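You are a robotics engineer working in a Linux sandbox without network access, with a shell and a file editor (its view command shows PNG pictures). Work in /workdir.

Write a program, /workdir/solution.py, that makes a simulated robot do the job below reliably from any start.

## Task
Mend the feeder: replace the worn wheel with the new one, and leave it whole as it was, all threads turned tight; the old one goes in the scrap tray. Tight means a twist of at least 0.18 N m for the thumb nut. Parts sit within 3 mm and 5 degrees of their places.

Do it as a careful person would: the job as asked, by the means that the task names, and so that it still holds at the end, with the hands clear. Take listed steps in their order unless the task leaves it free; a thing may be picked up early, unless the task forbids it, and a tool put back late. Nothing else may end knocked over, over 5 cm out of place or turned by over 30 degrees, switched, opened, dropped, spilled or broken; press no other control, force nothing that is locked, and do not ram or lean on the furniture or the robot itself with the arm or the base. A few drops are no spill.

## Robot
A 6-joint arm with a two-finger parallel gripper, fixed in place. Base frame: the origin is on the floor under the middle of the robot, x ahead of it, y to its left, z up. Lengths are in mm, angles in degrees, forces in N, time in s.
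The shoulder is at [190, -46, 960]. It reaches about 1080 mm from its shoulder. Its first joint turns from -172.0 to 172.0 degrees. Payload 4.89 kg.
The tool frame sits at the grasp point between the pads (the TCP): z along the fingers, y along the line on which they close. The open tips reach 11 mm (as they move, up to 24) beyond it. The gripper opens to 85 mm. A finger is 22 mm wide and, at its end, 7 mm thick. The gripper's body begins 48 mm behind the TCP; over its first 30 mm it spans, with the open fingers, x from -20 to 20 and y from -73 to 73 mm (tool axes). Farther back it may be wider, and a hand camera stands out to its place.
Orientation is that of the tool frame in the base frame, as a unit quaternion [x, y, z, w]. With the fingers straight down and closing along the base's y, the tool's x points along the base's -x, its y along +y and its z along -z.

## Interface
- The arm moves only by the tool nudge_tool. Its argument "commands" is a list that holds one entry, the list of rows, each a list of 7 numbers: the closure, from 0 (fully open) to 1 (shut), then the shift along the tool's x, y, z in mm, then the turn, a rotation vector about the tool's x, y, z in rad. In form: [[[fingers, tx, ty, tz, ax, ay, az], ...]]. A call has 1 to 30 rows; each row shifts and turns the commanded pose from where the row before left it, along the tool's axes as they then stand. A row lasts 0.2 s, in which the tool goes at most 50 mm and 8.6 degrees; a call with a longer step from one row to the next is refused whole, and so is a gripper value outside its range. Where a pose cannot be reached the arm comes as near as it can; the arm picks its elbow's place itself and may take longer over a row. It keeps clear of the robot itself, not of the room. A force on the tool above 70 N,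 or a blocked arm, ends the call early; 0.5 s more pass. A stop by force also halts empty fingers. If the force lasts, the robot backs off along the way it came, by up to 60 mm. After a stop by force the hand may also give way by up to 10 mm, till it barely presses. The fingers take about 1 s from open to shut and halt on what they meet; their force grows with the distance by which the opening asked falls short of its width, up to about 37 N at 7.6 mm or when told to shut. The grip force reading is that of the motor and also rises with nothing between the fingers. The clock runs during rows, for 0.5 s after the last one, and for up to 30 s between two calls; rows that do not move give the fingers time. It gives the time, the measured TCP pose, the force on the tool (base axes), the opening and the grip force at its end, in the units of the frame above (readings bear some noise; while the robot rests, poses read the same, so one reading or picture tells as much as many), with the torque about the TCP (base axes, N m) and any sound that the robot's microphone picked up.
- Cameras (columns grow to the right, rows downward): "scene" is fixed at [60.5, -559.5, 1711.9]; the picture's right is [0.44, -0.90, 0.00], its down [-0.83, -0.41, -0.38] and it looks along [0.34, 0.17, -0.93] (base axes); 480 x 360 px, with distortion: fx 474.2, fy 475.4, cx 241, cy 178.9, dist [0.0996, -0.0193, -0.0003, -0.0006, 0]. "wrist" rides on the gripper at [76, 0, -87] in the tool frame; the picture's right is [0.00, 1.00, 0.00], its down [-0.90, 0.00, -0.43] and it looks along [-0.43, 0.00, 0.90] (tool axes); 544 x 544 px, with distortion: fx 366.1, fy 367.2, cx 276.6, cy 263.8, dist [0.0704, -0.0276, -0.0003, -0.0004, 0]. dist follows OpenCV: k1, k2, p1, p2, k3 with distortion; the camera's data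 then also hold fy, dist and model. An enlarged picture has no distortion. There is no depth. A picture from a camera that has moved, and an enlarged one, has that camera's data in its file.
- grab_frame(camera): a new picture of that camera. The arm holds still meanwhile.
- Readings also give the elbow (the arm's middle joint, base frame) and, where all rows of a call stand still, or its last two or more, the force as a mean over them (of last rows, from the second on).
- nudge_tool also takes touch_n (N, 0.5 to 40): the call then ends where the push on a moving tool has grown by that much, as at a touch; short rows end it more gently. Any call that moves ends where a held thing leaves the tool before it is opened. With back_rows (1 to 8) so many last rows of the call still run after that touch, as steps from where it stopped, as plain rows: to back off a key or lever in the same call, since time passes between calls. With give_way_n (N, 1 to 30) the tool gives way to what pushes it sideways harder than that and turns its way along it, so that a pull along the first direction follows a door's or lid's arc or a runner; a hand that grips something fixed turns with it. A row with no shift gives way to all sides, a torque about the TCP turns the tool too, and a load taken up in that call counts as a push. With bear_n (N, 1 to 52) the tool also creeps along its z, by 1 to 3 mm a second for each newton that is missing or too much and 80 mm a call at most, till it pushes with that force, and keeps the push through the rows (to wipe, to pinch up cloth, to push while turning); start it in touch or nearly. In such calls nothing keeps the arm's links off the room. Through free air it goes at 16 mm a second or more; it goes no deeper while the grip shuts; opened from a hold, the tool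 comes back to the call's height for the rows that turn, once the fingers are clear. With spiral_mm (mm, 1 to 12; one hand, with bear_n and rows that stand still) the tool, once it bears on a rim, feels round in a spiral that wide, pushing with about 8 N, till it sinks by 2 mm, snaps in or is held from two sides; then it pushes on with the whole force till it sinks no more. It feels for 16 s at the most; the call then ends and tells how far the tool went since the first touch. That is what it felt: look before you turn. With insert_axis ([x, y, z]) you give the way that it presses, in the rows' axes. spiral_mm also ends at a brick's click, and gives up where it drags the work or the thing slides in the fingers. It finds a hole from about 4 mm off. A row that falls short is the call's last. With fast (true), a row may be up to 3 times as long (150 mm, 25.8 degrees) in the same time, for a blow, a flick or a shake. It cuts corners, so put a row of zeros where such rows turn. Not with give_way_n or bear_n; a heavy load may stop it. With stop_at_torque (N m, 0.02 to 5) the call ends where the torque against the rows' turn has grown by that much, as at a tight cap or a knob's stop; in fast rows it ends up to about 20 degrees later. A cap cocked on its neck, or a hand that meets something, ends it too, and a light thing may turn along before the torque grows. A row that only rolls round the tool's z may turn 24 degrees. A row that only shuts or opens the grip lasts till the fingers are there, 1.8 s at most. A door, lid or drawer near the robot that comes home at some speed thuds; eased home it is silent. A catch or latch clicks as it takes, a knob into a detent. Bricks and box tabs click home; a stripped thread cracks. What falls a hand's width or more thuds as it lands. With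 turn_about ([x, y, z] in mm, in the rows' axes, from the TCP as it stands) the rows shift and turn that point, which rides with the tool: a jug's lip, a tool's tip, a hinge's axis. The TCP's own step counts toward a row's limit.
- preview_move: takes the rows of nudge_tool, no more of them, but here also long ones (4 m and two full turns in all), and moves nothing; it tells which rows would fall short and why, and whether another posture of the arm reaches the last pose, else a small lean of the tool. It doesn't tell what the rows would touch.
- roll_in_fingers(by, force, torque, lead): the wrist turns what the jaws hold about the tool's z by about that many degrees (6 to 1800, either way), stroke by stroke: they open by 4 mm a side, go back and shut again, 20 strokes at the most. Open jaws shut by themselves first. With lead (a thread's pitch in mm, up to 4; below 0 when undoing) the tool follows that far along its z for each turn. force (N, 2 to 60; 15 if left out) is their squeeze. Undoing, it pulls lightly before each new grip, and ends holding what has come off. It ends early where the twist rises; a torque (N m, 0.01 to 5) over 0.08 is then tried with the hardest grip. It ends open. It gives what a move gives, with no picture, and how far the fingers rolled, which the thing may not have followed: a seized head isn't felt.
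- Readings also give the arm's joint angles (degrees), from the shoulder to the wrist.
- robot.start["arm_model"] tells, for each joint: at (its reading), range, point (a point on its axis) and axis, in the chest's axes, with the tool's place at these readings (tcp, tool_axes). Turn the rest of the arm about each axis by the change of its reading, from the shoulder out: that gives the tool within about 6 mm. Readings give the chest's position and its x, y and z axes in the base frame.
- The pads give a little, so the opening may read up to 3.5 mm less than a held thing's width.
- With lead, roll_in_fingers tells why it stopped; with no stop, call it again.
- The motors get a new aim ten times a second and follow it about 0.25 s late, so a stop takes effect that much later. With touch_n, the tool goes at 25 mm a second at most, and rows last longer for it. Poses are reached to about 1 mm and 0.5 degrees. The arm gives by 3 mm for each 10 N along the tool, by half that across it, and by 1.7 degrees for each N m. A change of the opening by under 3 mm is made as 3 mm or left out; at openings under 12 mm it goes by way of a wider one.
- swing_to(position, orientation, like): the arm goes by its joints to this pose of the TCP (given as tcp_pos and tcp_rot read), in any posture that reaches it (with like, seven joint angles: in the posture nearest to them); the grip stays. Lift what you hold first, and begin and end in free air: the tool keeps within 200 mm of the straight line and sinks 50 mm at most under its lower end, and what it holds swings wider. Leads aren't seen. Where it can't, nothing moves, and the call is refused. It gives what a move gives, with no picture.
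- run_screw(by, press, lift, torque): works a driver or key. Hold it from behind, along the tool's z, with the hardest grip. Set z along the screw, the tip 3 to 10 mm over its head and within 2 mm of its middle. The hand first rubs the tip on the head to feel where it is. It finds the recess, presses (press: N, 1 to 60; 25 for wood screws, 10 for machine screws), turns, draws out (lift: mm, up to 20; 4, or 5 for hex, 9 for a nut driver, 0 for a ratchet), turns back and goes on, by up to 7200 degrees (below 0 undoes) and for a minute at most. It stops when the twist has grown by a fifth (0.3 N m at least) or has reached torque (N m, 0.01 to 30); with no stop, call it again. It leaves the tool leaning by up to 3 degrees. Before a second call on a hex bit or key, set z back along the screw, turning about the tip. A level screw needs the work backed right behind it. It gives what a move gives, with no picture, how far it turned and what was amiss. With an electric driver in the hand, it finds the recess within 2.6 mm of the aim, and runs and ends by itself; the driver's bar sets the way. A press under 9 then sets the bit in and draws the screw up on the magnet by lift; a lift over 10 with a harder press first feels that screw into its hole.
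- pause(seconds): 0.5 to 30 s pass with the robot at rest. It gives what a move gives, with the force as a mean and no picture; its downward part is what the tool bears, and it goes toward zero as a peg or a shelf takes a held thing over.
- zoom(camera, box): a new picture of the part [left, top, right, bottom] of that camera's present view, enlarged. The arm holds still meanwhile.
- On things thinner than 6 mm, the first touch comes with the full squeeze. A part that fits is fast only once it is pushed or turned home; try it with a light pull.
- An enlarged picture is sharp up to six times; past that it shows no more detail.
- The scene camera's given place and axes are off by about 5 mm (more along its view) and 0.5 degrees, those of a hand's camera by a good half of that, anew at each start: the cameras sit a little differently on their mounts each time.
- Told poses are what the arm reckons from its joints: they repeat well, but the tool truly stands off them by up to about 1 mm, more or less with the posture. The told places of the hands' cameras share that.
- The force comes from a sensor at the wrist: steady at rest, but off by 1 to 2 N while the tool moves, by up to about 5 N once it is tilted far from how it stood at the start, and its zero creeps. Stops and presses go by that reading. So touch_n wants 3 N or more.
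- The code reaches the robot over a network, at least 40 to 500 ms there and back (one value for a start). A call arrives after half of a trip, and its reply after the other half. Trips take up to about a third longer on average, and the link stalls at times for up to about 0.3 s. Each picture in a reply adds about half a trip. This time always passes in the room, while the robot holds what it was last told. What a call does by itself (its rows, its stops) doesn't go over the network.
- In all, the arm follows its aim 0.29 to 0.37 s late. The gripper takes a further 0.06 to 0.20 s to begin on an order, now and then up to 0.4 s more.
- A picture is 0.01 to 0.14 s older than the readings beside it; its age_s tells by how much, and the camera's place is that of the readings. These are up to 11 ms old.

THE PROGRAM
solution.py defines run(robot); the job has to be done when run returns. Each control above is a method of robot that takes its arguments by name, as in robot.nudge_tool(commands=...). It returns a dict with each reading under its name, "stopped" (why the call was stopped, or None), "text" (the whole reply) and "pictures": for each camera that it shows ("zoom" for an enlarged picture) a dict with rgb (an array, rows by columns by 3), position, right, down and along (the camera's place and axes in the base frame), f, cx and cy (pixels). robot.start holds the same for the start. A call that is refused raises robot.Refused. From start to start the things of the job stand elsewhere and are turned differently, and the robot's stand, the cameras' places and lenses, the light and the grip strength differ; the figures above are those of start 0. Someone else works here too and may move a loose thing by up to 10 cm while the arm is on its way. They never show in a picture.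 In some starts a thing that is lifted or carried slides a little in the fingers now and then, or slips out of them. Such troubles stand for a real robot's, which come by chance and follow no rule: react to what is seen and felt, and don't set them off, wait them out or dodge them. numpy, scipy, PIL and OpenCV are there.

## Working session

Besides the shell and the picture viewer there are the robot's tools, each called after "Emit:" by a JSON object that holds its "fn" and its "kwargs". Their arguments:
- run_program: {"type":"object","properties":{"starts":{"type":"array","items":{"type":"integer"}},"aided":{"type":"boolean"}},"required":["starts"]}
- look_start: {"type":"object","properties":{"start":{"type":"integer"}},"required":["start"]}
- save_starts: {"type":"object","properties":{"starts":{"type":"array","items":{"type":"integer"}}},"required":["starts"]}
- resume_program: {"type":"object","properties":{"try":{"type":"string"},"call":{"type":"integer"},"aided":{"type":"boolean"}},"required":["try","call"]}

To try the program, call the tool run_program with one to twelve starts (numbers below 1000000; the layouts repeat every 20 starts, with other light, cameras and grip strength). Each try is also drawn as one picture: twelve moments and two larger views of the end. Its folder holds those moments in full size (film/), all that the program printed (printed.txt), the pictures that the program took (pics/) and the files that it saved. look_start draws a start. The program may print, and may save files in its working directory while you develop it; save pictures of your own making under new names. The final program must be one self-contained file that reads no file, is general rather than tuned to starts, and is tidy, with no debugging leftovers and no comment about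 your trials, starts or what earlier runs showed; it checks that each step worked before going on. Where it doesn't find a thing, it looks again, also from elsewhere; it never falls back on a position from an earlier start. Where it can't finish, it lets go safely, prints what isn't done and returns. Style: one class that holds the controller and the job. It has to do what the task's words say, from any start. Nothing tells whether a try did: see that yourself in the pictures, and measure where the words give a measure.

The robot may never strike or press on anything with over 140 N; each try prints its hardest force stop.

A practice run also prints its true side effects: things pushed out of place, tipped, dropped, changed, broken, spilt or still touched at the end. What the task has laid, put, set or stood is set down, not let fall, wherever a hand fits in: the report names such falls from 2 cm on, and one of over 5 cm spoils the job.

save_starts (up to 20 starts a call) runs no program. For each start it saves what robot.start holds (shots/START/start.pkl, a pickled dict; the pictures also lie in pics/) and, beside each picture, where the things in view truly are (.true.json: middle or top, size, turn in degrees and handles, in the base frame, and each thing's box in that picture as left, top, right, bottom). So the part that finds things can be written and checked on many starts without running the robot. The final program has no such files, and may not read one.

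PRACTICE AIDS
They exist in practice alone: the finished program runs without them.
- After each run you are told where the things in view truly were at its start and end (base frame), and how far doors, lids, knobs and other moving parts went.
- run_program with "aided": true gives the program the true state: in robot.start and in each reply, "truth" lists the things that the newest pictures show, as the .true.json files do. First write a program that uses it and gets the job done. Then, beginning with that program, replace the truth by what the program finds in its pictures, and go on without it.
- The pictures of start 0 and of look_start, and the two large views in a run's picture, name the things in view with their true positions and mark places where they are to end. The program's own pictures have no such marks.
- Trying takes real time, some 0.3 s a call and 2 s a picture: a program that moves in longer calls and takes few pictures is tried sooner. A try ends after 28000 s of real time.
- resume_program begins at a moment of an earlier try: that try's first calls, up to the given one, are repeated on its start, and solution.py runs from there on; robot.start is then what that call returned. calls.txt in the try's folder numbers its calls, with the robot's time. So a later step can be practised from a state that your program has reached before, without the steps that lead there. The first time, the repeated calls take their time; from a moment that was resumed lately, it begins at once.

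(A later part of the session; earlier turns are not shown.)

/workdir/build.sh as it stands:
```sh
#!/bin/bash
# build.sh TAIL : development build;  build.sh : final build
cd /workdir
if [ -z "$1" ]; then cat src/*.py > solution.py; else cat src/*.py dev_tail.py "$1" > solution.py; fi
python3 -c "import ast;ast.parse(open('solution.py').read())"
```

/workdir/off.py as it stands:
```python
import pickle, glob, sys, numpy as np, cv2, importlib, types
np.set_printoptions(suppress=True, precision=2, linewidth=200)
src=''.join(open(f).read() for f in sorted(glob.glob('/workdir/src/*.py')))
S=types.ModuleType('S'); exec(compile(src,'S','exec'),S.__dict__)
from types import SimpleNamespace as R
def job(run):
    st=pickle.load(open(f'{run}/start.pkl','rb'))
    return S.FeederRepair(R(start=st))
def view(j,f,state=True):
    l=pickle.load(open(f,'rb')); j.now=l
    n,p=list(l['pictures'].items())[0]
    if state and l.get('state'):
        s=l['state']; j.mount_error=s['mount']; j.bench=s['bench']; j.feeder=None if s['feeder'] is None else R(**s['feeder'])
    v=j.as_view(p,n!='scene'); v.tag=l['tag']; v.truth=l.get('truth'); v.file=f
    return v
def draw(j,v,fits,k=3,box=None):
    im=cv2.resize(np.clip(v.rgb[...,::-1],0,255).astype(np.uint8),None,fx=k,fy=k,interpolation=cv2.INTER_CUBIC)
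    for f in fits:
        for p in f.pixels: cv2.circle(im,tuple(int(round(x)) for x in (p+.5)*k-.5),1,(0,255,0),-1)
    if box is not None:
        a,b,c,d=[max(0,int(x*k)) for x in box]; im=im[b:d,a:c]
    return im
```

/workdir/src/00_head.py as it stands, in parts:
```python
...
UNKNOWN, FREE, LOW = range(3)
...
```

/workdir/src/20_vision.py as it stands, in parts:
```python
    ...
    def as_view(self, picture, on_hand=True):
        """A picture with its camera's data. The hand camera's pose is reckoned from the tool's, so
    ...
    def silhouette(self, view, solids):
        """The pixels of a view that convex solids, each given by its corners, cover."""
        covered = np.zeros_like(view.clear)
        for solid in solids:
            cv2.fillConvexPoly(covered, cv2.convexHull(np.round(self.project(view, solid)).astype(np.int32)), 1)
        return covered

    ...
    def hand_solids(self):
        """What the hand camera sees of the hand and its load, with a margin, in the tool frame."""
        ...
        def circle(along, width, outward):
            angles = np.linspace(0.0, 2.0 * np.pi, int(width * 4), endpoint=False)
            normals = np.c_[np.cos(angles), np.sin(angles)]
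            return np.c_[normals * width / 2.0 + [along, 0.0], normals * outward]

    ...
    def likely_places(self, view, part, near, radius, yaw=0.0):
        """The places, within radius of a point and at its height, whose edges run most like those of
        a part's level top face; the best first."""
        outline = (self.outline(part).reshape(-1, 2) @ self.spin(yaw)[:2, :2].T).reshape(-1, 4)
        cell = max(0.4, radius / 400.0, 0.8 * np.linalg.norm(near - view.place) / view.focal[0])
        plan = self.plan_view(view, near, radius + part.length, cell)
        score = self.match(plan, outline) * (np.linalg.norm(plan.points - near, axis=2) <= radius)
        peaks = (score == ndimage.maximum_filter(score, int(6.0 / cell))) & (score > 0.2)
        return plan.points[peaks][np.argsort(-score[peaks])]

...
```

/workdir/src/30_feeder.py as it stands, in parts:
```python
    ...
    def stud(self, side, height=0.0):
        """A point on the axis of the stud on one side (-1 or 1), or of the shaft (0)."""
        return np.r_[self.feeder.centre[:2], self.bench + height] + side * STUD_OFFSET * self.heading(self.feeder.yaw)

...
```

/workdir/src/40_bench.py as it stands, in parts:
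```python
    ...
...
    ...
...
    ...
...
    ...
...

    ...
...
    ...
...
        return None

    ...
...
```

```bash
        return FEEDER_BOXES + [(part.side * STUD_OFFSET, part.length / 2.0, part.width / 2.0, part.seat + part.height)
                               for part in self.fitted]

    def feeder_solids(self, margin):
        origin, turn = self.stud(0), self.spin(self.feeder.yaw)
        return [origin + self.box((middle - length - margin, middle + length + margin),
                                  (-width - margin, width + margin), (0.0, height + margin)) @ turn.T
                for middle, length, width, height in self.feeder_boxes()]

    def start_map(self):
        """Learns the bench's colour around the feeder and begins the map."""
        view = self.overlook(self.feeder.centre)
        plan = self.plan_view(view, self.stud(0), MAP_REACH, MAP_CELL)
        distance = np.linalg.norm(plan.points - self.stud(0), axis=2)
        red, blue = self.tints(cv2.blur(plan.rgb, (3, 3))[plan.seen & (distance > 90.0) & (distance < 160.0)])
        bluer = blue - red > np.percentile(blue - red, 30)
        self.bench_tints = np.median(red[bluer]), np.median(blue[bluer])
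        self.map = Record(points=plan.points, ground=np.full(distance.shape, UNKNOWN), heights=None)
        self.chart(view)

    def bench_mask(self, view):
        """The pixels that show bare bench, which is bluer than all else but the cover."""
        red, blue = self.tints(cv2.GaussianBlur(view.rgb, (0, 0), 1.2))
        return ((blue - red > self.bench_tints[1] - self.bench_tints[0] - 0.14)
                & ~ndimage.binary_dilation(self.colour_mask(view.rgb, "blue"), iterations=2))

    def chart(self, view, leave_out=()):
        """Enters a view into the map. Solids that are left out count as bare bench."""
        bare = self.bench_mask(view) | (self.silhouette(view, leave_out) > 0)
        low = self.colour_mask(view.rgb, "red") | self.colour_mask(view.rgb, "blue")
        hidden = self.silhouette(view, self.feeder_solids(3.0)) | (1 - view.clear)
        pixels = self.project(view, self.map.points)
        seen = self.in_picture(view, pixels) & (self.sample(hidden, pixels) == 0)
        seen &= np.linalg.norm(self.map.points - view.place, axis=2) < 1.6 * (view.place[2] - self.bench)
        bare, low = (self.sample(mask.astype(np.float32), pixels) > 0.5 for mask in (bare, low))
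        self.map.ground[seen] = np.where(bare, FREE, np.where(low, LOW, UNKNOWN))[seen]
        self.map.heights = None

    def feeder_heights(self):
        local = (self.map.points - self.stud(0)) @ self.spin(self.feeder.yaw)
        return np.max([height * ((np.abs(local[..., 0] - middle) <= length) & (np.abs(local[..., 1]) <= width))
                       for middle, length, width, height in self.feeder_boxes()], 0)

    def heights(self):
        """How high things may stand over each cell of the map. An unknown thing is taken to rise
        from its edge as steeply as the leaflet does."""
        if self.map.heights is None:
            feeder = self.feeder_heights()
            labels, _ = ndimage.label(self.map.ground != UNKNOWN)
            specks = (np.bincount(labels.ravel()) < 1500)[labels]
            unknown = ndimage.binary_opening(((self.map.ground == UNKNOWN) | specks) & (feeder == 0))
            depth = ndimage.distance_transform_edt(unknown) * MAP_CELL
            others = np.maximum(unknown * np.minimum(20.0 + 2.2 * depth, TALLEST), (self.map.ground == LOW) * TRAY.height)
            self.map.heights = np.where(feeder > 0, feeder, others)
        return self.map.heights

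    def cells(self, points):
        """The rows and columns of the map's cells under points."""
        index = np.round((points - self.map.points[0, 0])[..., :2] / MAP_CELL).astype(int)
        return tuple(np.moveaxis(np.clip(index, 0, len(self.map.points) - 1), -1, 0)[::-1])

    def headroom(self, place, yaw, lean=0.0, opening=None, margin=6.0):
        """By how much the hand stays over what is on the bench, within margin of its sides."""
        if self.map is None:
            return np.inf
        opening = self.now["opening"] if opening is None else opening
        half, tip = opening / 2.0, self.tip_reach(opening)
        profile = [(11.0, half, tip), (11.0, half + 7.0, tip), (11.0, half + 12.0, tip - 24.0),
                   (14.0, half + 21.0, tip - 35.0), (14.0, half + 31.0, tip - 44.0), (14.0, 58.0, tip - 72.0),
                   (14.0, 70.0, tip - 90.0), (20.0, half + 8.0, tip - 42.0), (20.0, 0.0, -58.0), (38.0, 22.0, -65.0)]
        points = np.vstack([self.box(np.linspace(-x - margin, x + margin, 5), (-y - margin, -y, y, y + margin), [z])
                            for x, y, z in profile]
                           + [self.box((55.0, 70.0, 85.0, 100.0 + margin), np.linspace(-20 - margin, 20 + margin, 5), [-76.0])])
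        points = place + points @ self.attitude(yaw, lean).T
        return np.min(points[:, 2] - self.bench - self.heights()[self.cells(points)])

    def stances(self, top, offset, lean, yaws, opening):
        """The poses in reach that bring a point of the tool frame to top, with the crowding at each."""
        found = []
        for yaw in yaws:
            yaw = self.unwound(top, yaw)
            place = top - self.attitude(yaw, lean) @ offset
            above = np.r_[place[:2], max(place[2], self.bench + CARRY_HEIGHT)]
            if self.posture(place, yaw, lean) is not None and self.posture(above, yaw, lean) is not None:
                crowding = sum(weight * np.clip(1.0 - self.headroom(place, yaw, lean, opening, margin), 0.0, 12.0)
                               for margin, weight in ((0.0, 4.0), (4.0, 1.0), (10.0, 0.3)))
                found.append(Record(place=place, yaw=yaw, lean=lean, crowding=crowding))
        return found

    def free_spots(self, part):
        """Places on the bench with room for a part: near the feeder, and away from the bench's edge."""
        heights = self.heights()
        room = ndimage.distance_transform_edt(heights == 0) * MAP_CELL - part.length / 2.0
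        inland = ndimage.distance_transform_edt(heights < 150.0) * MAP_CELL
        distance = np.linalg.norm(self.map.points - self.stud(0), axis=2)
        stretch = np.linalg.norm(self.map.points[..., :2], axis=2) - np.linalg.norm(self.stud(0)[:2])
        score = np.minimum(room, 45.0) + 0.2 * np.minimum(inland, 200.0) - 0.2 * distance - 0.1 * np.maximum(stretch, 0.0)
        score, room, points = score[::5, ::5], room[::5, ::5], self.map.points[::5, ::5]
        return points[room > 15.0][np.argsort(-score[room > 15.0])]

    # ------------------------------------------------------------------ finding loose things

    def viewpoints(self, name):
        """Points to look at, and from what height: where a thing was last, then all round the feeder."""
        if name in self.last_seen:
            yield self.last_seen[name].centre, CARRY_HEIGHT + 25.0
            yield self.last_seen[name].centre, SURVEY_HEIGHT
        for behind, aside in ((-110.0, 0.0), (-40.0, 170.0), (70.0, 0.0), (-40.0, -170.0),
                              (90.0, -130.0), (90.0, 130.0), (0.0, 330.0), (-180.0, 200.0), (-180.0, -200.0)):
            yield self.stud(0) + self.spin(self.feeder.facing) @ [behind, aside, 0.0], SURVEY_HEIGHT

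    def tray_in(self, view):
        for patch in self.patches(view, self.colour_mask(view.rgb, "red"), self.bench + TRAY.height):
            if abs(patch.length - TRAY.length) < 14.0 and abs(patch.width - TRAY.width) < 14.0:
                self.last_seen[TRAY.name] = patch
                return patch
        return None

    def find_tray(self):
        for point, height in self.viewpoints(TRAY.name):
            tray = self.tray_in(self.overlook(point, height))
            if tray:
                return tray
        raise RuntimeError("the scrap tray was not found")

    def colour_name(self, rgb):
        red, blue = np.array(self.tints(rgb)) - self.bench_tints
        if blue - red > 0.4:
            return "blue"
        if blue > -0.4:
            return "grey"
        return "brass" if red < 0.45 else "brown"

    def face_colour(self, view, part, fit):
        """The name of the colour of a fitted face."""
        rim = self.outline(part)[:, :2]
        middle = 0.7 * rim[np.linalg.norm(rim, axis=1) > part.bore]
        return self.colour_name(np.median(self.sample(view.rgb, self.project(view, fit.centre + middle[None] @ fit.turn[:, :2].T))[0], 0))

    def faces_in(self, view, part, near, radius, least_share=0.6):
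        """Fits of a part's top face within radius of a point and at about its height."""
        if part is COVER:
            starts = [(plate.centre, plate.yaw) for plate in self.blue_plates(view, near[2])
                      if np.linalg.norm(plate.centre - near) < radius + 10.0 and abs(plate.length - COVER.length) < 20.0]
        else:
            starts = [(place, 0.0) for place in self.likely_places(view, part, near, radius)[:8]]
        fits = [self.fit_face(view, part, *start) for start in starts]
        depth = np.linalg.norm(near - view.place)
        fits = [fit for fit in fits if fit.share > least_share and abs(fit.centre[2] - near[2]) < 4.0 + 0.02 * depth
                and self.face_colour(view, part, fit) == part.colour]
        return sorted(fits, key=lambda fit: -fit.share)

    def inspect(self, part, near, radius, least_share=0.6):
        """Looks closely for a part's top face near a point. Gives it at that point's height, or None."""
        view = self.look_closely(near, radius + 0.7 * part.length)
        for fit in self.faces_in(view, part, near, radius, least_share):
            fit.rise = fit.centre[2] - near[2]
            fit.centre = self.meet(view, self.project(view, fit.centre), near)
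            fit.yaw = np.degrees(np.arctan2(fit.turn[1, 0], fit.turn[0, 0]))
            return fit
        return None

    def sightings(self, view, part):
        """Places in a view where a part seems to stand, the nearest to where it was last seen first."""
        last = self.last_seen[part.name].centre if part.name in self.last_seen else self.stud(0)
        below = np.r_[view.tcp[:2], self.bench + part.height]
        places = [fit.centre for fit in self.faces_in(view, part, below, view.place[2] - self.bench, 0.5)]
        places = [place for place in places if self.heights()[self.cells(place)] < 80.0]
        for nut in NUTS if part in NUTS else []:
            if nut is not part and nut not in self.fitted and nut.name in self.last_seen:
                places = [place for place in places if np.linalg.norm((place - self.last_seen[nut.name].centre)[:2]) > 12.0]
        return [self.meet(view, self.project(view, place), below)
                for place in sorted(places, key=lambda place: np.linalg.norm((place - last)[:2]))]

    def find(self, part):
        """Finds a loose part, and leaves the hand over it."""
        for point, height in self.viewpoints(part.name):
            for place in self.sightings(self.overlook(point, height), part)[:3]:
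                view = self.overlook(place, CARRY_HEIGHT + 25.0)
                fit = self.inspect(part, place, 12.0)
                if fit:
                    if part.name in self.last_seen:
                        fit.yaw += 180.0 * round((self.last_seen[part.name].yaw - fit.yaw) / 180.0)
                    self.last_seen[part.name] = fit
                    self.chart(view, [self.solid(part, fit)])
                    return fit
        raise RuntimeError(f"the {part.name} was not found")

    def solid(self, part, face):
        """The corners of a solid that holds a part, with a margin."""
        edge = self.outline(part)
        rim = (edge[:, :2] + 3.0 * edge[:, 2:]) @ face.turn[:, :2].T
        return face.centre + np.vstack([rim + 2.0 * face.turn[:, 2], rim - (part.height + 1.0) * face.turn[:, 2]])

    def on_its_seat(self, part, rise=0.0):
        """Looks whether a part sits in the feeder, that much over its seat. Gives its face, or None."""
        top = self.stud(part.side, part.seat + part.height + rise)
        for turn in (0.0, -40.0):
            self.travel(np.r_[top[:2], top[2] + 70.0], self.feeder.facing + turn)
            fit = self.inspect(part, top, 6.0, 0.45)
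            if fit and np.linalg.norm(fit.centre - top) < 2.0:
                return fit
        return None

E
cat > src/50_handling.py <<'E'
    # ------------------------------------------------------------------ taking and putting

    def reach_down(self, place):
        """Brings the open fingers down around a part."""
        self.centre_on(place)
        if not self.move(place, step=4.0, touch_n=5.0) and self.hand_place()[2] > place[2] + 2.0:
            raise InterruptedError("the fingers met something on their way down")
        for _ in range(2):
            if np.linalg.norm(place - self.hand_place()) > 0.6:
                self.move(place, step=2.0, touch_n=5.0)

    def squeeze(self, part, firmly=True):
        self.open_to(0.0 if firmly else part.width - 3.5)
        if not -5.0 < self.now["opening"] - part.width < 2.0 or self.now["finger_force"] < 5.0:
            raise InterruptedError(f"the fingers did not close on the {part.name}")

    def note_hold(self, part, top, flip=0.0):
        """Notes how a part sits in the fingers: where its top face is in the tool frame, at what lean
        of the hand it is upright, and by how much its own yaw differs from the hand's."""
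        offset = self.hand_turn().T @ (top - self.hand_place()) * [1.0, 0.0, 1.0]
        self.held, self.hold = part, Record(offset=offset, lean=self.hand_angles()[1], flip=flip)

    def check_hold(self):
        """Looks how the held part sits in the fingers now. Gives how far it has slid, or None where
        it is not made out."""
        part, hold = self.held, self.hold
        view = self.look_closely(self.hand_place() + self.hand_turn() @ (hold.offset + 3.0 * UP), 8.0 + 0.6 * part.length)

        def pose(changes):
            return (view.tcp + view.tool @ (offset + changes[:3]),
                    view.tool @ self.attitude(0.0, hold.lean + changes[3]).T)

        top, best = view.tcp + view.tool @ hold.offset, None
        for start in [top, *self.likely_places(view, part, top, 10.0, self.hand_angles()[0])[:2]]:
            offset = view.tool.T @ (start - view.tcp)
            fit = self.fit_outline(view, self.outline(part), pose, [3.0, 0.7, 3.0, 8.0], (2.0, 1.2, 0.7, 0.5))
            if fit.share > (best.share + 0.05 if best else 0.5):
                best = fit
        if best is None:
            return None
        offset = view.tool.T @ (best.centre - view.tcp)
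        self.hold = Record(offset=offset, lean=hold.lean + best.changes[3], flip=hold.flip)
        return np.linalg.norm(offset - hold.offset) + 0.3 * abs(best.changes[3])

    def pick_up(self, part):
        face = self.find(part)
        opening = part.width + 12.0
        yaws = face.yaw + np.array([0.0, 180.0]) if part is COVER else self.feeder.facing + np.arange(0.0, 360.0, 15.0)
        liked = face.yaw if part is COVER else self.feeder.facing
        for lean in (0.0, 10.0, 18.0, 26.0):
            tips = self.tip_reach(part.width) + 11.0 * np.tan(np.radians(lean)) + 2.0
            offset = max(part.grip, tips - part.height) * UP
            stances = self.stances(face.centre, offset, lean, yaws, opening)
            if stances:
                break
        else:
            raise RuntimeError(f"the {part.name} is out of reach")
        stance = min(stances, key=lambda stance: stance.crowding + 0.01 * abs(stance.yaw - self.unwound(face.centre, liked)))
        self.open_to(opening)
        self.travel(stance.place + 30.0 * UP, stance.yaw, lean)
        near = self.inspect(part, face.centre, 8.0)
        if near is None:
            raise InterruptedError(f"the {part.name} is no longer where it was seen")
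        if part is COVER:
            self.move(self.hand_place(), stance.yaw + (near.yaw - stance.yaw + 90.0) % 180.0 - 90.0)
        self.reach_down(stance.place + near.centre - face.centre)
        self.squeeze(part)
        self.note_hold(part, near.centre, 180.0 * (round((face.yaw - stance.yaw) / 180.0) % 2))
        self.move_to_height(self.hand_place()[2] + 25.0, step=10.0)

    def yaw_at_seat(self, part):
        """The hand's yaw for a part in the feeder: the cover is taken across its width, and the fingers
        fit beside the wheel only along the feeder."""
        return self.unwound(self.stud(0), self.feeder.facing - (90.0 if part is COVER else 0.0))

    def take_off(self, part):
        """Takes a part off its stud or off the shaft."""
        top = self.stud(part.side, part.seat + part.height)
        if part in NUTS:
            self.unscrew(part)
        else:
            self.open_to(part.width + part.play)
            self.travel(top + (part.grip + 32.0) * UP, self.yaw_at_seat(part))
            self.reach_down(top + part.grip * UP)
            self.squeeze(part)
            self.note_hold(part, top)
        self.fitted.remove(part)
        self.map.heights = None
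        if not self.move_to_height(self.bench + STUD_TOP + part.height + part.grip + 8.0, step=4.0, touch_n=40.0):
            self.move_to_height(top[2] + part.grip, step=2.0, touch_n=20.0)
            self.open_to(part.width + part.play)
            self.fitted.append(part)
            raise InterruptedError(f"the {part.name} sticks")

    def fetch(self, part):
        """Gets a part into the hand, from wherever it is."""
        if self.held is not part:
            if part in self.fitted:
                self.take_off(part)
            else:
                self.pick_up(part)

    def set_down(self, stance, level):
        """Lowers the held part until it stands on a level, and lets go."""
        part = self.held
        self.move_to_height(stance.place[2] + 14.0)
        touched = not self.move_to_height(stance.place[2] - 10.0, step=1.5, touch_n=4.0)
        top = self.hand_place() + self.hand_turn() @ self.hold.offset
        if not touched or top[2] > level + part.height + 10.0:
            raise InterruptedError(f"the {part.name} did not come to stand where it should")
        self.last_seen[part.name] = Record(centre=top, yaw=stance.yaw + self.hold.flip)
        self.open_to(part.width + 12.0)
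        self.move_to_height(self.hand_place()[2] + 20.0, step=10.0)

    def stance_over(self, spot):
        """The best pose for standing the held part on a spot, or None."""
        yaw, part = self.hand_angles()[0], self.held
        yaws = self.yaw_at_seat(part) + (np.array([-30.0, 0.0, 30.0, 60.0]) if part is COVER else np.arange(0.0, 360.0, 30.0))
        stances = self.stances(spot + part.height * UP, self.hold.offset, self.hold.lean, yaws, part.width + 12.0)
        return min(stances, key=lambda stance: stance.crowding + 0.01 * abs(stance.yaw - yaw), default=None)

    def park(self):
        """Stands the held part on a free spot of the bench."""
        part = self.held
        self.check_hold()
        for _ in range(4):
            choices = ((spot, self.stance_over(spot)) for spot in self.free_spots(part)[:400])
            spot, stance = next(((spot, stance) for spot, stance in choices if stance and stance.crowding < 5.0), (None, None))
            if stance is None:
                break
            self.travel(np.r_[stance.place[:2], self.bench + CARRY_HEIGHT], stance.yaw, stance.lean)
            self.chart(self.look())
            if not self.heights()[np.linalg.norm(self.map.points - spot, axis=2) < part.length / 2.0 + 10.0].any():
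                self.set_down(stance, self.bench)
                self.overlook(spot, CARRY_HEIGHT + 25.0)
                return
        raise InterruptedError(f"no free spot was found for the {part.name}")

    def put_on(self, part):
        """Slips the held part onto its stud or the shaft as far as it goes, and lets go."""
        axis, yaw = self.stud(part.side), self.yaw_at_seat(part)
        if part is COVER and self.posture(self.feeder.centre, self.unwound(axis, yaw - self.hold.flip)) is not None:
            yaw = self.unwound(axis, yaw - self.hold.flip)
        entry = self.bench + (SHAFT_TOP if part.seat < COVER.seat else STUD_TOP)
        home = self.bench + part.seat + (THREAD_LENGTH if part in NUTS else 0.0)
        self.check_hold()
        for count in range(4):
            if abs(self.hold.lean) > 6.0 or abs(self.hold.offset[0]) > 4.0 or abs(self.hold.offset[2] - part.grip - 2.0) > 3.5:
                self.park()
                raise InterruptedError(f"the {part.name} needed a better grip")
            top = np.r_[axis[:2], entry + 5.0 + part.height]
            place = top - self.attitude(yaw, self.hold.lean) @ self.hold.offset
            (self.move if count else self.travel)(place, yaw, self.hold.lean)
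            if (self.check_hold() or 0.0) < 0.5:
                break
        underside = self.hold.offset - part.height * self.attitude(0.0, self.hold.lean)[2]

        def gap():
            return (self.hand_place() + self.hand_turn() @ underside)[2] - home

        self.centre_on(axis, underside)
        for _ in range(4):
            self.move_to_height(self.hand_place()[2] - gap() - 2.5, step=1.5, touch_n=5.0)
            if gap() < 1.5:
                break
            self.send([np.zeros(6)] * 5, bear_n=8.0, spiral_mm=3.0)
        else:
            self.move_to_height(place[2])
            self.park()
            raise InterruptedError(f"the {part.name} did not go on")
        self.open_to(part.width + part.play)
        self.fitted.append(part)
        self.map.heights = None

    # ------------------------------------------------------------------ the thumb nuts

    def wind_up(self, nut, rise, way):
        """Brings the open fingers around a nut that stands so far over its seat, with the wrist wound
        back for a full stroke: way is 1 to tighten and -1 to undo."""
        place = self.stud(nut.side, nut.seat + nut.height + rise + nut.grip)
        yaw = self.posture(place, self.feeder.facing)[0] + way * STROKE_ROWS * ROLL_PER_ROW / 2.0
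        self.open_to(nut.width + nut.play)
        if np.linalg.norm(place - self.hand_place()) > 8.0:
            self.travel(place + 20.0 * UP, self.hand_angles()[0])
        self.move(np.r_[place[:2], self.hand_place()[2]], lean=0.0)
        back = self.hand_angles()[0] - yaw
        rows = int(abs(back) / ROLL_PER_ROW) + 1
        self.roll(back / rows, rows)
        self.reach_down(place)

    def unscrew(self, nut):
        """Turns a nut until a light pull lifts it off its thread, and keeps hold of it."""
        for _ in range(12):
            self.wind_up(nut, min(self.turns_undone[nut.name] * THREAD_PITCH, THREAD_LENGTH), -1)
            self.squeeze(nut)
            self.roll(-ROLL_PER_ROW, STROKE_ROWS)
            self.turns_undone[nut.name] += STROKE_ROWS * ROLL_PER_ROW / 360.0
            if self.turns_undone[nut.name] * THREAD_PITCH > THREAD_LENGTH - 0.5:
                self.note_hold(nut, self.stud(nut.side, nut.seat + nut.height + THREAD_LENGTH))
                if self.move_to_height(self.hand_place()[2] + 8.0, step=0.7, touch_n=7.0):
                    return
        self.held = None
        raise InterruptedError(f"the {nut.name} did not come off")

    def twist(self):
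        """The torque that the tool bears about the upright, as a mean of a few readings."""
        readings = []
        for _ in range(3):
            self.rest(1)
            readings.append(self.now["moment"][2])
        return np.mean(readings)

    def tighten(self, nut):
        """Runs a nut down in a light grip, which slips before the thread is strained, then draws it
        up by small steps in a firm one until the twist is well over what counts as tight."""
        for _ in range(14):
            self.wind_up(nut, np.clip(self.turns_undone[nut.name] * THREAD_PITCH, 0.0, THREAD_LENGTH), 1)
            idle = self.twist()
            self.squeeze(nut, firmly=False)
            self.move_to_height(self.hand_place()[2] - 1.0)
            start = self.hand_angles()[0]
            ran_on = self.roll(ROLL_PER_ROW, STROKE_ROWS, stop_at_torque=0.1)
            self.turns_undone[nut.name] -= (start - self.hand_angles()[0]) / 360.0
            if ran_on:
                continue
            self.squeeze(nut)
            twist = 0.0
            for _ in range(16):
                twist = max(twist, self.twist() - idle)
                if twist > TIGHT + 0.1:
                    break
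                self.roll(0.35 if twist > 0.08 else 1.0)
            self.open_to(nut.width + nut.play)
            if twist > TIGHT + 0.04:
                return twist
        raise InterruptedError(f"the {nut.name} did not come tight")

E
cat > src/60_job.py <<'E'
    # ------------------------------------------------------------------ the job

    def attempt(self, step, *parts, tries=6):
        """Runs a step, again if something came in between."""
        for _ in range(tries):
            try:
                return step(*parts)
            except (InterruptedError, self.robot.Refused) as trouble:
                print(f"Trying again: {trouble}.")
                last = trouble
                self.draw_back()
        raise RuntimeError(last)

    def draw_back(self):
        """Lifts the hand out of whatever it was at, opening it unless it carries a part."""
        try:
            if not self.held:
                self.open_to(max(self.now["opening"] + 5.0, 28.0))
            self.move_to_height(max(self.hand_place()[2], self.bench + CARRY_HEIGHT), step=10.0)
        except InterruptedError as trouble:
            print(f"While drawing back: {trouble}.")

    def survey(self):
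        """Measures the feeder, maps the bench and makes sure that the tray and the new wheel are there."""
        self.map = None
        self.locate_feeder()
        self.measure_feeder()
        self.open_to(FULL_OPENING)
        self.start_map()
        for point, height in list(self.viewpoints(None))[:4]:
            view = self.overlook(point, height)
            self.tray_in(view)
            for place in self.sightings(view, NEW_WHEEL)[:1]:
                self.last_seen[NEW_WHEEL.name] = Record(centre=place, yaw=0.0)
        if TRAY.name not in self.last_seen:
            self.find_tray()
        self.find(NEW_WHEEL)

    def fell_back(self, part):
        """Whether a part that left the fingers over the feeder has dropped onto its seat."""
        if self.held or part in self.fitted or part.name not in self.last_seen:
            return False
        if np.linalg.norm((self.last_seen[part.name].centre - self.stud(part.side))[:2]) > 25.0:
            return False
        return self.on_its_seat(part, THREAD_LENGTH if part in NUTS else 0.0) is not None

    def put_aside(self, part):
        if self.fell_back(part):
            self.fitted.append(part)
        self.fetch(part)
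        self.park()

    def in_tray(self, place):
        tray = self.last_seen[TRAY.name]
        local = (place - tray.centre) @ self.spin(tray.yaw)
        return abs(local[0]) < TRAY.length / 2.0 - 8.0 and abs(local[1]) < TRAY.width / 2.0 - 8.0

    def scrap(self, part):
        if self.fell_back(part):
            self.fitted.append(part)
        if not self.held:
            self.find_tray()
        self.fetch(part)
        self.check_hold()
        floor = self.bench + TRAY.floor
        for _ in range(3):
            spot = np.r_[self.last_seen[TRAY.name].centre[:2], floor]
            self.map.ground[np.linalg.norm(self.map.points - spot, axis=2) < 40.0] = FREE
            self.map.heights = None
            stance = self.stance_over(spot)
            if stance is None:
                raise RuntimeError("the scrap tray is out of reach")
            self.travel(np.r_[stance.place[:2], self.bench + CARRY_HEIGHT], stance.yaw, stance.lean)
            plan = self.plan_view(self.look(), spot, 28.0, 1.0)
            if self.colour_mask(plan.rgb, "red")[plan.seen].mean() > 0.8:
                self.set_down(stance, floor)
                break
            self.find_tray()
        else:
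            raise InterruptedError("the scrap tray is not where it was seen")
        self.find_tray()
        if not self.in_tray(self.find(part).centre):
            raise InterruptedError(f"the {part.name} is not in the tray")

    def refit(self, part):
        if self.fell_back(part):
            self.fitted.append(part)
        if part not in self.fitted:
            self.fetch(part)
            self.put_on(part)
        if part in NUTS:
            self.turns_undone[part.name] = min(self.turns_undone[part.name], THREAD_LENGTH / THREAD_PITCH)
            print(f"The {part.name} is drawn up with {self.tighten(part):.2f} N m.")
        self.move_to_height(self.bench + CARRY_HEIGHT, step=10.0)
        if not self.on_its_seat(part):
            raise InterruptedError(f"the {part.name} does not sit on its seat")

    def mend(self):
        steps = [("look the work over", self.survey)]
        steps += [(f"take off the {part.name}", self.put_aside, part) for part in (*NUTS, COVER, BUSH)]
        steps += [("put the worn wheel in the scrap tray", self.scrap, WORN_WHEEL)]
        steps += [(f"fit the {part.name}", self.refit, part) for part in (NEW_WHEEL, BUSH, COVER, *NUTS)]
        try:
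            while steps:
                self.attempt(*steps[0][1:])
                steps.pop(0)
            print("The feeder is mended.")
        except RuntimeError as trouble:
            print(f"Giving up: {trouble}. Not done: {'; '.join(step[0] for step in steps)}.")
        self.leave()

    def leave(self):
        """Stands down what the hand still holds and lifts the hand clear."""
        try:
            if self.held:
                self.attempt(lambda: self.held and self.park(), tries=3)
            self.draw_back()
            if self.feeder:
                self.overlook(self.stud(0) - 60.0 * self.heading(self.feeder.facing))
        except (RuntimeError, InterruptedError) as trouble:
            print(f"The hand could not be cleared: {trouble}.")


def run(robot):
    FeederRepair(robot).mend()
E
cat > dev_tail.py <<'E'


import pickle, time, os, traceback, copy
np.set_printoptions(suppress=True, precision=2, linewidth=200)
class Tap:
    """development only: logs calls and saves replies with pictures"""
    def __init__(s, robot):
        s.r=robot; s.start=robot.start; s.Refused=robot.Refused; s.n=0; s.log=open('log.txt','w'); pickle.dump(robot.start,open('start.pkl','wb')); s.last=robot.start
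    def note(s,*a): s.log.write('   # '+' '.join(str(x) for x in a)+'\n'); s.log.flush()
    def __getattr__(s, name):
        def f(**kw):
            import sys
            fr=sys._getframe(1); names=[]
            while fr and len(names)<7:
                if fr.f_code.co_name not in ('send','follow','<genexpr>','move','run','<module>','attempt','<lambda>','wrapped','mend','fetch'): names.append(fr.f_code.co_name)
                if fr.f_code.co_name=='run': break
                fr=fr.f_back
            l=getattr(s.r,name)(**kw); s.n+=1
            if 'time_s' in l: s.last={k:v for k,v in l.items() if k not in ('pictures','truth','heard')}
            ret=l
            if 'time_s' not in l: l={**{k:s.last[k] for k in ('time_s','tcp_pos','tcp_rot','force','moment','opening','finger_force','joint angles')},**{k:v for k,v in l.items() if k in('pictures','truth','stopped','heard')}}
            tag='<'.join(names[:4])
            if l.get('pictures'):
                l2=dict(l); l2['tag']=tag; l2['state']=s.state()
                pickle.dump(l2,open(f'v{s.n:03d}.pkl','wb'))
                cv2.imwrite(f'v{s.n:03d}.jpg',list(l['pictures'].values())[0]['rgb'][...,::-1])
                s.truth=l.get('truth')
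            extra={k:v for k,v in l.items() if k not in ('stopped','text','time_s','tcp_pos','tcp_rot','force','moment','opening','finger_force','joint angles','elbow','chest position','chest axes','truth','pictures','mean force') and not k.startswith(('joints allow','stopped'))}
            o={k:v for k,v in kw.items() if k not in('commands','camera','box')}
            if not tag.startswith('rest<look'):
                s.log.write(f"{s.n} t{l['time_s']} {name[:4]} {tag} p{l['tcp_pos']} j7={l['joint angles'][6]} F{l['force']} Mz{l['moment'][2]} o{l['opening']}/{l['finger_force']:.0f} {o or ''} {(l['stopped'] or '')[:60]} {extra or ''}\n"); s.log.flush()
            if 'heard' in l: print('   [heard]', l['heard'], s.n, l['time_s'], tag)
            return ret
        return f

def tapped(robot):
    tap=Tap(robot); j=FeederRepair(tap)
    tap.state=lambda: dict(mount=j.mount_error.copy(), bench=j.bench, feeder=None if j.feeder is None else dict(vars(j.feeder)), tints=j.bench_tints,
        held=j.held and j.held.name, hold=j.hold and dict(vars(j.hold)), fitted=[p.name for p in j.fitted], ground=j.map and j.map.ground.astype(np.uint8),
        last={k:(v.centre,v.yaw) for k,v in j.last_seen.items()})
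    def wrap(name, show):
        g=getattr(j,name)
        def wrapped(*a,**k):
            r=g(*a,**k); tap.note(name,show(r,*a)); return r
        setattr(j,name,wrapped)
    wrap('measure_feeder',lambda r: (j.feeder.centre,round(j.feeder.yaw,2),j.mount_error[:3],np.degrees(j.mount_error[3:])))
    wrap('note_hold',lambda r,p,*a: (p.name,j.hold.offset,round(j.hold.lean,2)))
    wrap('check_hold',lambda r: (j.held.name,r and round(r,2),j.hold.offset,round(j.hold.lean,2)))
    wrap('inspect',lambda r,p,near,*a: (p.name,near,r and (r.centre-near,round(r.rise,2),round(r.share,2))))
    wrap('sightings',lambda r,v,p: (p.name,r))
    wrap('draw_back',lambda r: '')
    return tap,j
E
cat > d_full.py <<'E'
def run(robot):
    tap,j=tapped(robot)
    try: j.mend()
    except Exception: print(traceback.format_exc()[-1500:])
E
./build.sh d_full.py; python3 -m pyflakes solution.py 2>&1 | head; wc -l src/*
```

```text
python3.13: No module named pyflakes
   80 src/00_head.py
  152 src/10_motion.py
  228 src/20_vision.py
  147 src/30_feeder.py
  208 src/40_bench.py
  237 src/50_handling.py
  125 src/60_job.py
 1177 total
```

```bash
cd /workdir; python3 - <<'E'
p='off.py'; s=open(p).read()
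s=s.replace("""    v=j.as_view(p,n!='scene');""","""        if 'tints' in s:
            P={p.name:p for p in (*S.NUTS,S.COVER,S.BUSH,S.WORN_WHEEL,S.NEW_WHEEL)}
            j.bench_tints=s['tints']; j.held=P.get(s['held']); j.hold=s['hold'] and R(**s['hold']); j.fitted=[P[k] for k in s['fitted']]
            j.last_seen={k:R(centre=c,yaw=y) for k,(c,y) in s['last'].items()}
            if s['ground'] is not None:
                st=np.arange(-240,241)*2.; j.map=R(points=j.stud(0)+np.stack([*np.meshgrid(st,st),np.zeros((481,481))],-1),ground=s['ground'].astype(int),heights=None)
    v=j.as_view(p,n!='scene')
    if n=='wrist': v.clear-=j.silhouette(v,[v.tcp+so@v.tool.T for so in j.hand_solids()])
   """)
s+='''
def showmap(j,marks=()):
    h=j.heights(); im=cv2.applyColorMap(np.clip(h*255/280+40*(h>0),0,255).astype(np.uint8),cv2.COLORMAP_JET); im[h==0]=(90,90,90)
    for m in marks:
        r,c=j.cells(np.array(m,float)); cv2.circle(im,(int(c),int(r)),6,(255,255,255),1)
    return im[::-1].copy()
'''
open(p,'w').write(s)
E
cat > t8.py <<'E'
from off import *
import time
ims=[]
for run in sorted(glob.glob('runs/01[23]_*')):
    j=job(run); view(j,run+'/v037.pkl'); 
    vs=[view(j,f'{run}/v{n:03d}.pkl',False) for n in (4,30,32,34,36)]
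    j.overlook=lambda *a: vs[0]
    t=time.time(); j.start_map(); print(run,np.array(j.bench_tints))
    for v in vs[1:]:
        j.chart(v); tr=j.tray_in(v); print('   ',j.sightings(v,S.NEW_WHEEL), tr and (tr.centre,round(tr.length),round(tr.width)), [len(j.sightings(v,p)) for p in (S.NUT,S.BUSH,S.WORN_WHEEL,S.COVER)])
    print(time.time()-t)
    ims.append(cv2.resize(showmap(j,[j.free_spots(S.NUT)[0],j.free_spots(S.COVER)[0]]),(400,400)))
while len(ims)%3: ims.append(ims[0]*0)
cv2.imwrite('m.png',np.vstack([np.hstack(ims[i:i+3]) for i in range(0,len(ims),3)]))
E
python3 t8.py
```

```text
runs/012_start1 [-0.1   0.07]
    [array([633.02, 298.33, 755.8 ])] (array([495.56, 220.73, 764.8 ]), 113, 91) [0, 0, 0, 0]
    [array([632.61, 299.05, 755.8 ])] (array([497.37, 220.88, 764.8 ]), 110, 90) [0, 1, 0, 0]
    [array([632.81, 298.59, 755.8 ])] None [1, 0, 0, 0]
    [array([632.56, 299.17, 755.8 ])] None [1, 1, 0, 0]
12.859378576278687
runs/013_start10 [-0.08  0.04]
    [] (array([ 381.78, -594.8 ,  764.4 ]), 111, 97) [0, 0, 0, 0]
    [array([ 516.38, -848.01,  755.4 ])] (array([ 382.8 , -597.16,  764.4 ]), 111, 92) [1, 1, 0, 0]
    [array([ 515.55, -849.82,  755.4 ])] (array([ 384.47, -599.3 ,  764.4 ]), 113, 91) [0, 0, 0, 0]
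    [array([ 515.7 , -850.13,  755.4 ])] None [1, 0, 0, 0]
13.473332643508911
runs/013_start11 [-0.15  0.09]
    [array([ 584.37, -580.89,  755.9 ])] (array([ 452.38, -434.01,  764.9 ]), 110, 91) [1, 0, 0, 0]
    [array([ 585.45, -579.54,  755.9 ])] (array([ 452.22, -434.  ,  764.9 ]), 112, 91) [1, 1, 0, 0]
    [array([ 584.3 , -578.56,  755.9 ])] None [0, 0, 0, 0]
    [array([ 587.22, -578.79,  755.9 ])] None [0, 0, 0, 0]
11.632650136947632
runs/013_start15 [-0.1   0.04]
    [array([ 314.48, -579.14,  756.2 ]), array([ 312.33, -587.02,  756.2 ])] (array([ 525.04, -367.41,  765.2 ]), 109, 94) [1, 0, 0, 0]
    [array([ 314.05, -587.35,  756.2 ])] None [2, 1, 0, 0]
    [array([ 313.45, -586.81,  756.2 ])] None [0, 0, 0, 0]
    [] None [2, 0, 0, 0]
11.73476266860962
runs/013_start17 [-0.13  0.08]
    [] (array([ 469.43, -492.32,  765.3 ]), 110, 92) [0, 0, 0, 0]
    [] (array([ 468.83, -495.44,  765.3 ]), 112, 91) [0, 1, 0, 0]
    [array([ 459.39, -823.94,  756.3 ])] None [0, 0, 0, 0]
    [array([ 459.16, -824.53,  756.3 ])] None [0, 0, 0, 0]
10.95574164390564
runs/013_start2 [-0.14  0.08]
    [array([ 530.22, -621.6 ,  755.9 ])] (array([ 405.9 , -370.09,  764.9 ]), 110, 92) [0, 0, 0, 0]
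    [array([ 530.22, -621.74,  755.9 ])] None [1, 0, 0, 0]
    [array([ 529.88, -622.47,  755.9 ])] None [0, 0, 0, 0]
    [array([ 529.66, -621.62,  755.9 ]), array([ 535.55, -627.01,  755.9 ])] None [1, 0, 0, 0]
10.82628846168518
runs/013_start4 [-0.13  0.02]
    [] (array([459.31, 310.84, 765.3 ]), 111, 92) [1, 0, 0, 0]
    [array([593.9 , 436.34, 756.3 ])] (array([466.47, 314.04, 765.3 ]), 113, 77) [0, 0, 0, 0]
    [array([593.29, 436.29, 756.3 ])] None [0, 0, 0, 0]
    [] None [1, 0, 0, 0]
17.009037494659424
runs/013_start7 [-0.09  0.03]
    [array([ 540.74, -764.86,  755.9 ])] (array([ 411.79, -539.85,  764.9 ]), 110, 91) [2, 0, 0, 0]
    [array([ 541.55, -764.84,  755.9 ])] None [0, 3, 0, 0]
    [array([ 540.58, -765.62,  755.9 ])] None [0, 0, 0, 0]
    [array([ 533.53, -761.89,  755.9 ]), array([ 541.25, -764.49,  755.9 ]), array([ 538.94, -772.37,  755.9 ])] None [0, 1, 0, 0]
11.139602422714233
runs/013_start8 [-0.16  0.13]
    [array([ 495.86, -846.98,  755.3 ]), array([ 495.5, -846.7,  755.3]), array([ 501.93, -861.61,  755.3 ])] (array([ 480. , -582.7,  764.3]), 116, 94) [2, 0, 0, 0]
    [array([ 503.03, -861.13,  755.3 ])] (array([ 479.87, -585.28,  764.3 ]), 111, 98) [1, 1, 0, 0]
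    [array([ 499.63, -852.81,  755.3 ]), array([ 502.05, -861.37,  755.3 ])] (array([ 482.07, -584.8 ,  764.3 ]), 110, 93) [1, 1, 0, 0]
    [array([ 495.25, -855.55,  755.3 ]), array([ 501.92, -861.07,  755.3 ])] None [0, 0, 0, 0]
16.562459468841553
```

View /workdir/m.png

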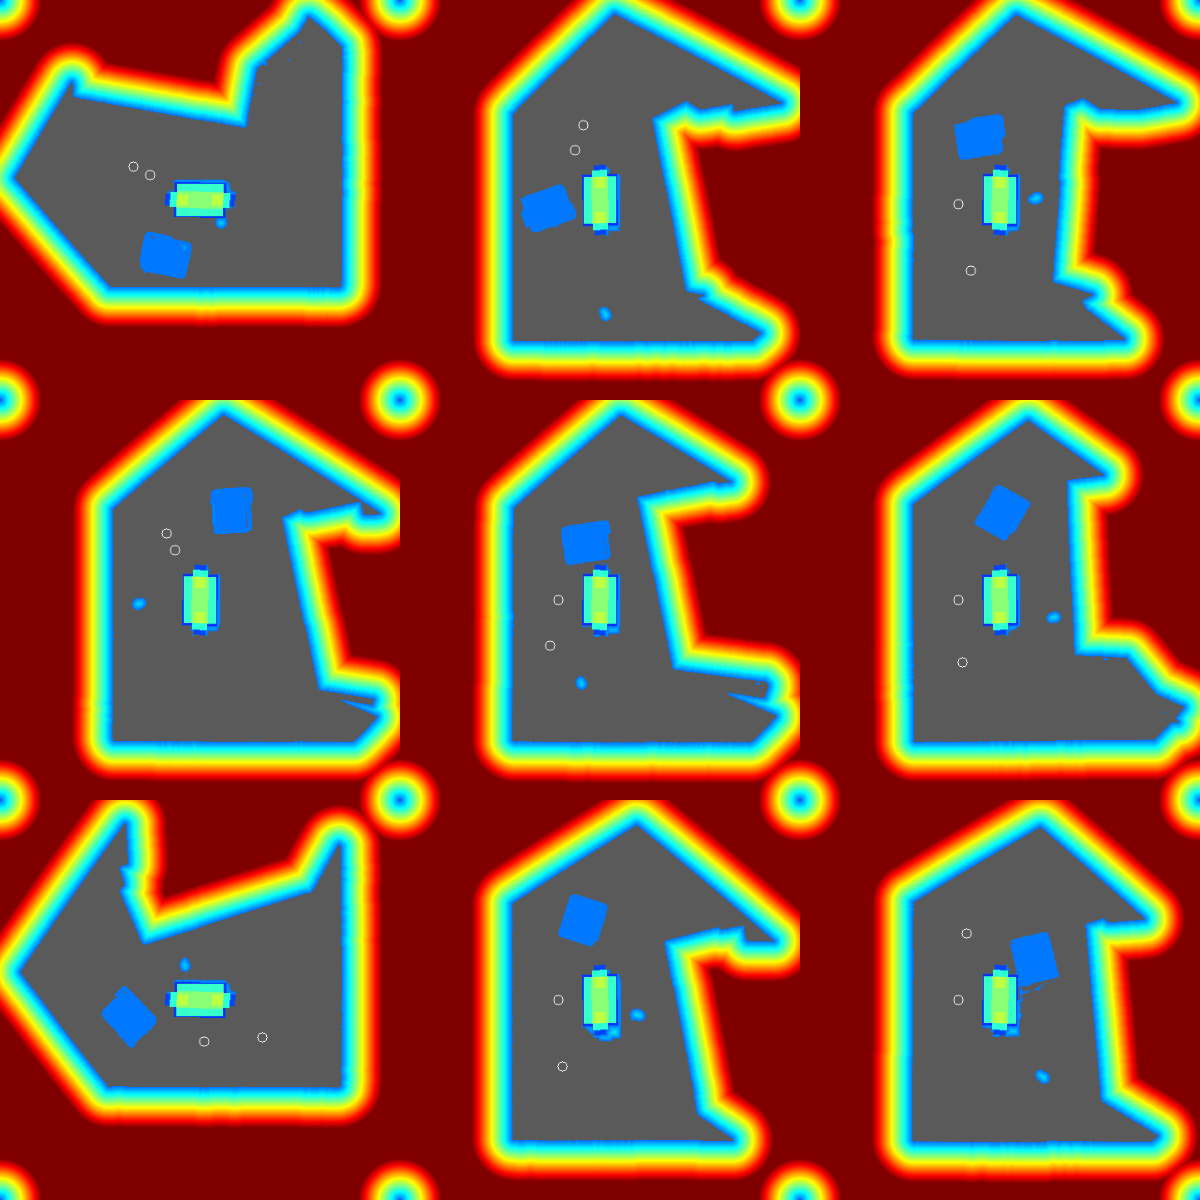

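```bash
cd /workdir; python3 - <<'E'
p='src/20_vision.py'; s=open(p).read()
s=s.replace("int(6.0 / cell))) & (score > 0.2)","int(part.width / cell))) & (score > 0.25)")
open(p,'w').write(s)
p='src/40_bench.py'; s=open(p).read()
s=s.replace("ndimage.binary_opening(((self.map.ground == UNKNOWN) | specks) & (feeder == 0))","ndimage.grey_opening(((self.map.ground == UNKNOWN) | specks) & (feeder == 0), 2)")
open(p,'w').write(s)
E
./build.sh d_full.py
```

```text
(no output)
```

Emit:
{"fn": "run_program", "kwargs": {"starts": [1,15], "aided": true}}

```text
start 1: the program ran to its end; ended at 650 s after 485 calls; force stops 0; side effects: none; picture: runs/014_start1/film.png
truly, at the start (base frame, mm): new wheel middle [633.0, 299.0, 748.0], turned -77.0 degrees; feeder cover middle [580.0, 355.0, 835.0], turned 0.0 degrees; thumb nut middle [538.0, 355.0, 846.0], turned 0.0 degrees; thumb nut middle [622.0, 355.0, 846.0], turned 0.0 degrees; worn wheel middle [580.0, 355.0, 809.0], turned 0.0 degrees; scrap tray top [498.0, 220.0, 744.0], turned -11.0 degrees; blue plug middle [55.0, 295.0, 746.0], turned -90.0 degrees; yellow plug middle [123.0, 233.0, 747.0], turned -90.0 degrees; feeder leaflet middle [501.0, 656.0, 873.0], turned -10.0 degrees; insulating tape middle [220.0, 745.0, 749.0], turned 180.0 degrees
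truly, at the end (base frame, mm): new wheel middle [580.0, 355.0, 809.0], turned -92.0 degrees; feeder cover middle [580.0, 356.0, 835.0], turned 0.0 degrees; thumb nut middle [462.0, 425.0, 747.0], turned 21.0 degrees; thumb nut middle [621.0, 253.0, 747.0], turned -36.0 degrees; worn wheel middle [497.0, 220.0, 752.0], turned 0.0 degrees; scrap tray top [498.0, 220.0, 744.0], turned -11.0 degrees; scrap tray middle [498.0, 220.0, 752.0], turned -11.0 degrees; feeder leaflet middle [501.0, 656.0, 873.0], turned -10.0 degrees
Giving up: the right thumb nut was not found. Not done: fit the right thumb nut; fit the left thumb nut.

start 15: the program ran to its end; ended at 641 s after 363 calls; force stops 0; side effects: none; picture: runs/014_start15/film.png
truly, at the start (base frame, mm): new wheel middle [312.0, -587.0, 748.0], turned -49.0 degrees; spacer bush middle [455.0, -580.0, 824.0], turned -90.0 degrees; feeder cover middle [455.0, -580.0, 835.0], turned -90.0 degrees; thumb nut middle [455.0, -538.0, 846.0], turned -90.0 degrees; thumb nut middle [455.0, -622.0, 846.0], turned -90.0 degrees; worn wheel middle [455.0, -580.0, 809.0], turned -90.0 degrees; scrap tray top [526.0, -366.0, 744.0], turned -87.0 degrees; yellow plug middle [333.0, -123.0, 747.0], turned -180.0 degrees; blue plug middle [395.0, -54.0, 746.0], turned -180.0 degrees; scrap tray middle [526.0, -366.0, 752.0], turned -87.0 degrees
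truly, at the end (base frame, mm): new wheel middle [312.0, -587.0, 748.0], turned -49.0 degrees; spacer bush middle [627.0, -480.0, 749.0], turned 143.0 degrees; feeder cover middle [386.0, -749.0, 744.0], turned -90.0 degrees; thumb nut middle [385.0, -461.0, 747.0], turned -69.0 degrees; thumb nut middle [354.0, -601.0, 747.0], turned -127.0 degrees; worn wheel middle [455.0, -580.0, 809.0], turned -90.0 degrees; scrap tray top [526.0, -366.0, 744.0], turned -87.0 degrees; scrap tray middle [526.0, -366.0, 752.0], turned -87.0 degrees
   [heard] thud 261 482.6 travel<park<put_aside
Trying again: the spacer bush slipped out of the fingers.
   [heard] thud 288 525.9 travel<park<put_aside
Trying again: the spacer bush slipped out of the fingers.
Giving up: the spacer bush was not found. Not done: take off the spacer bush; put the worn wheel in the scrap tray; fit the new wheel; fit the spacer bush; fit the cover; fit the right thumb nut; fit the left thumb nut.
```

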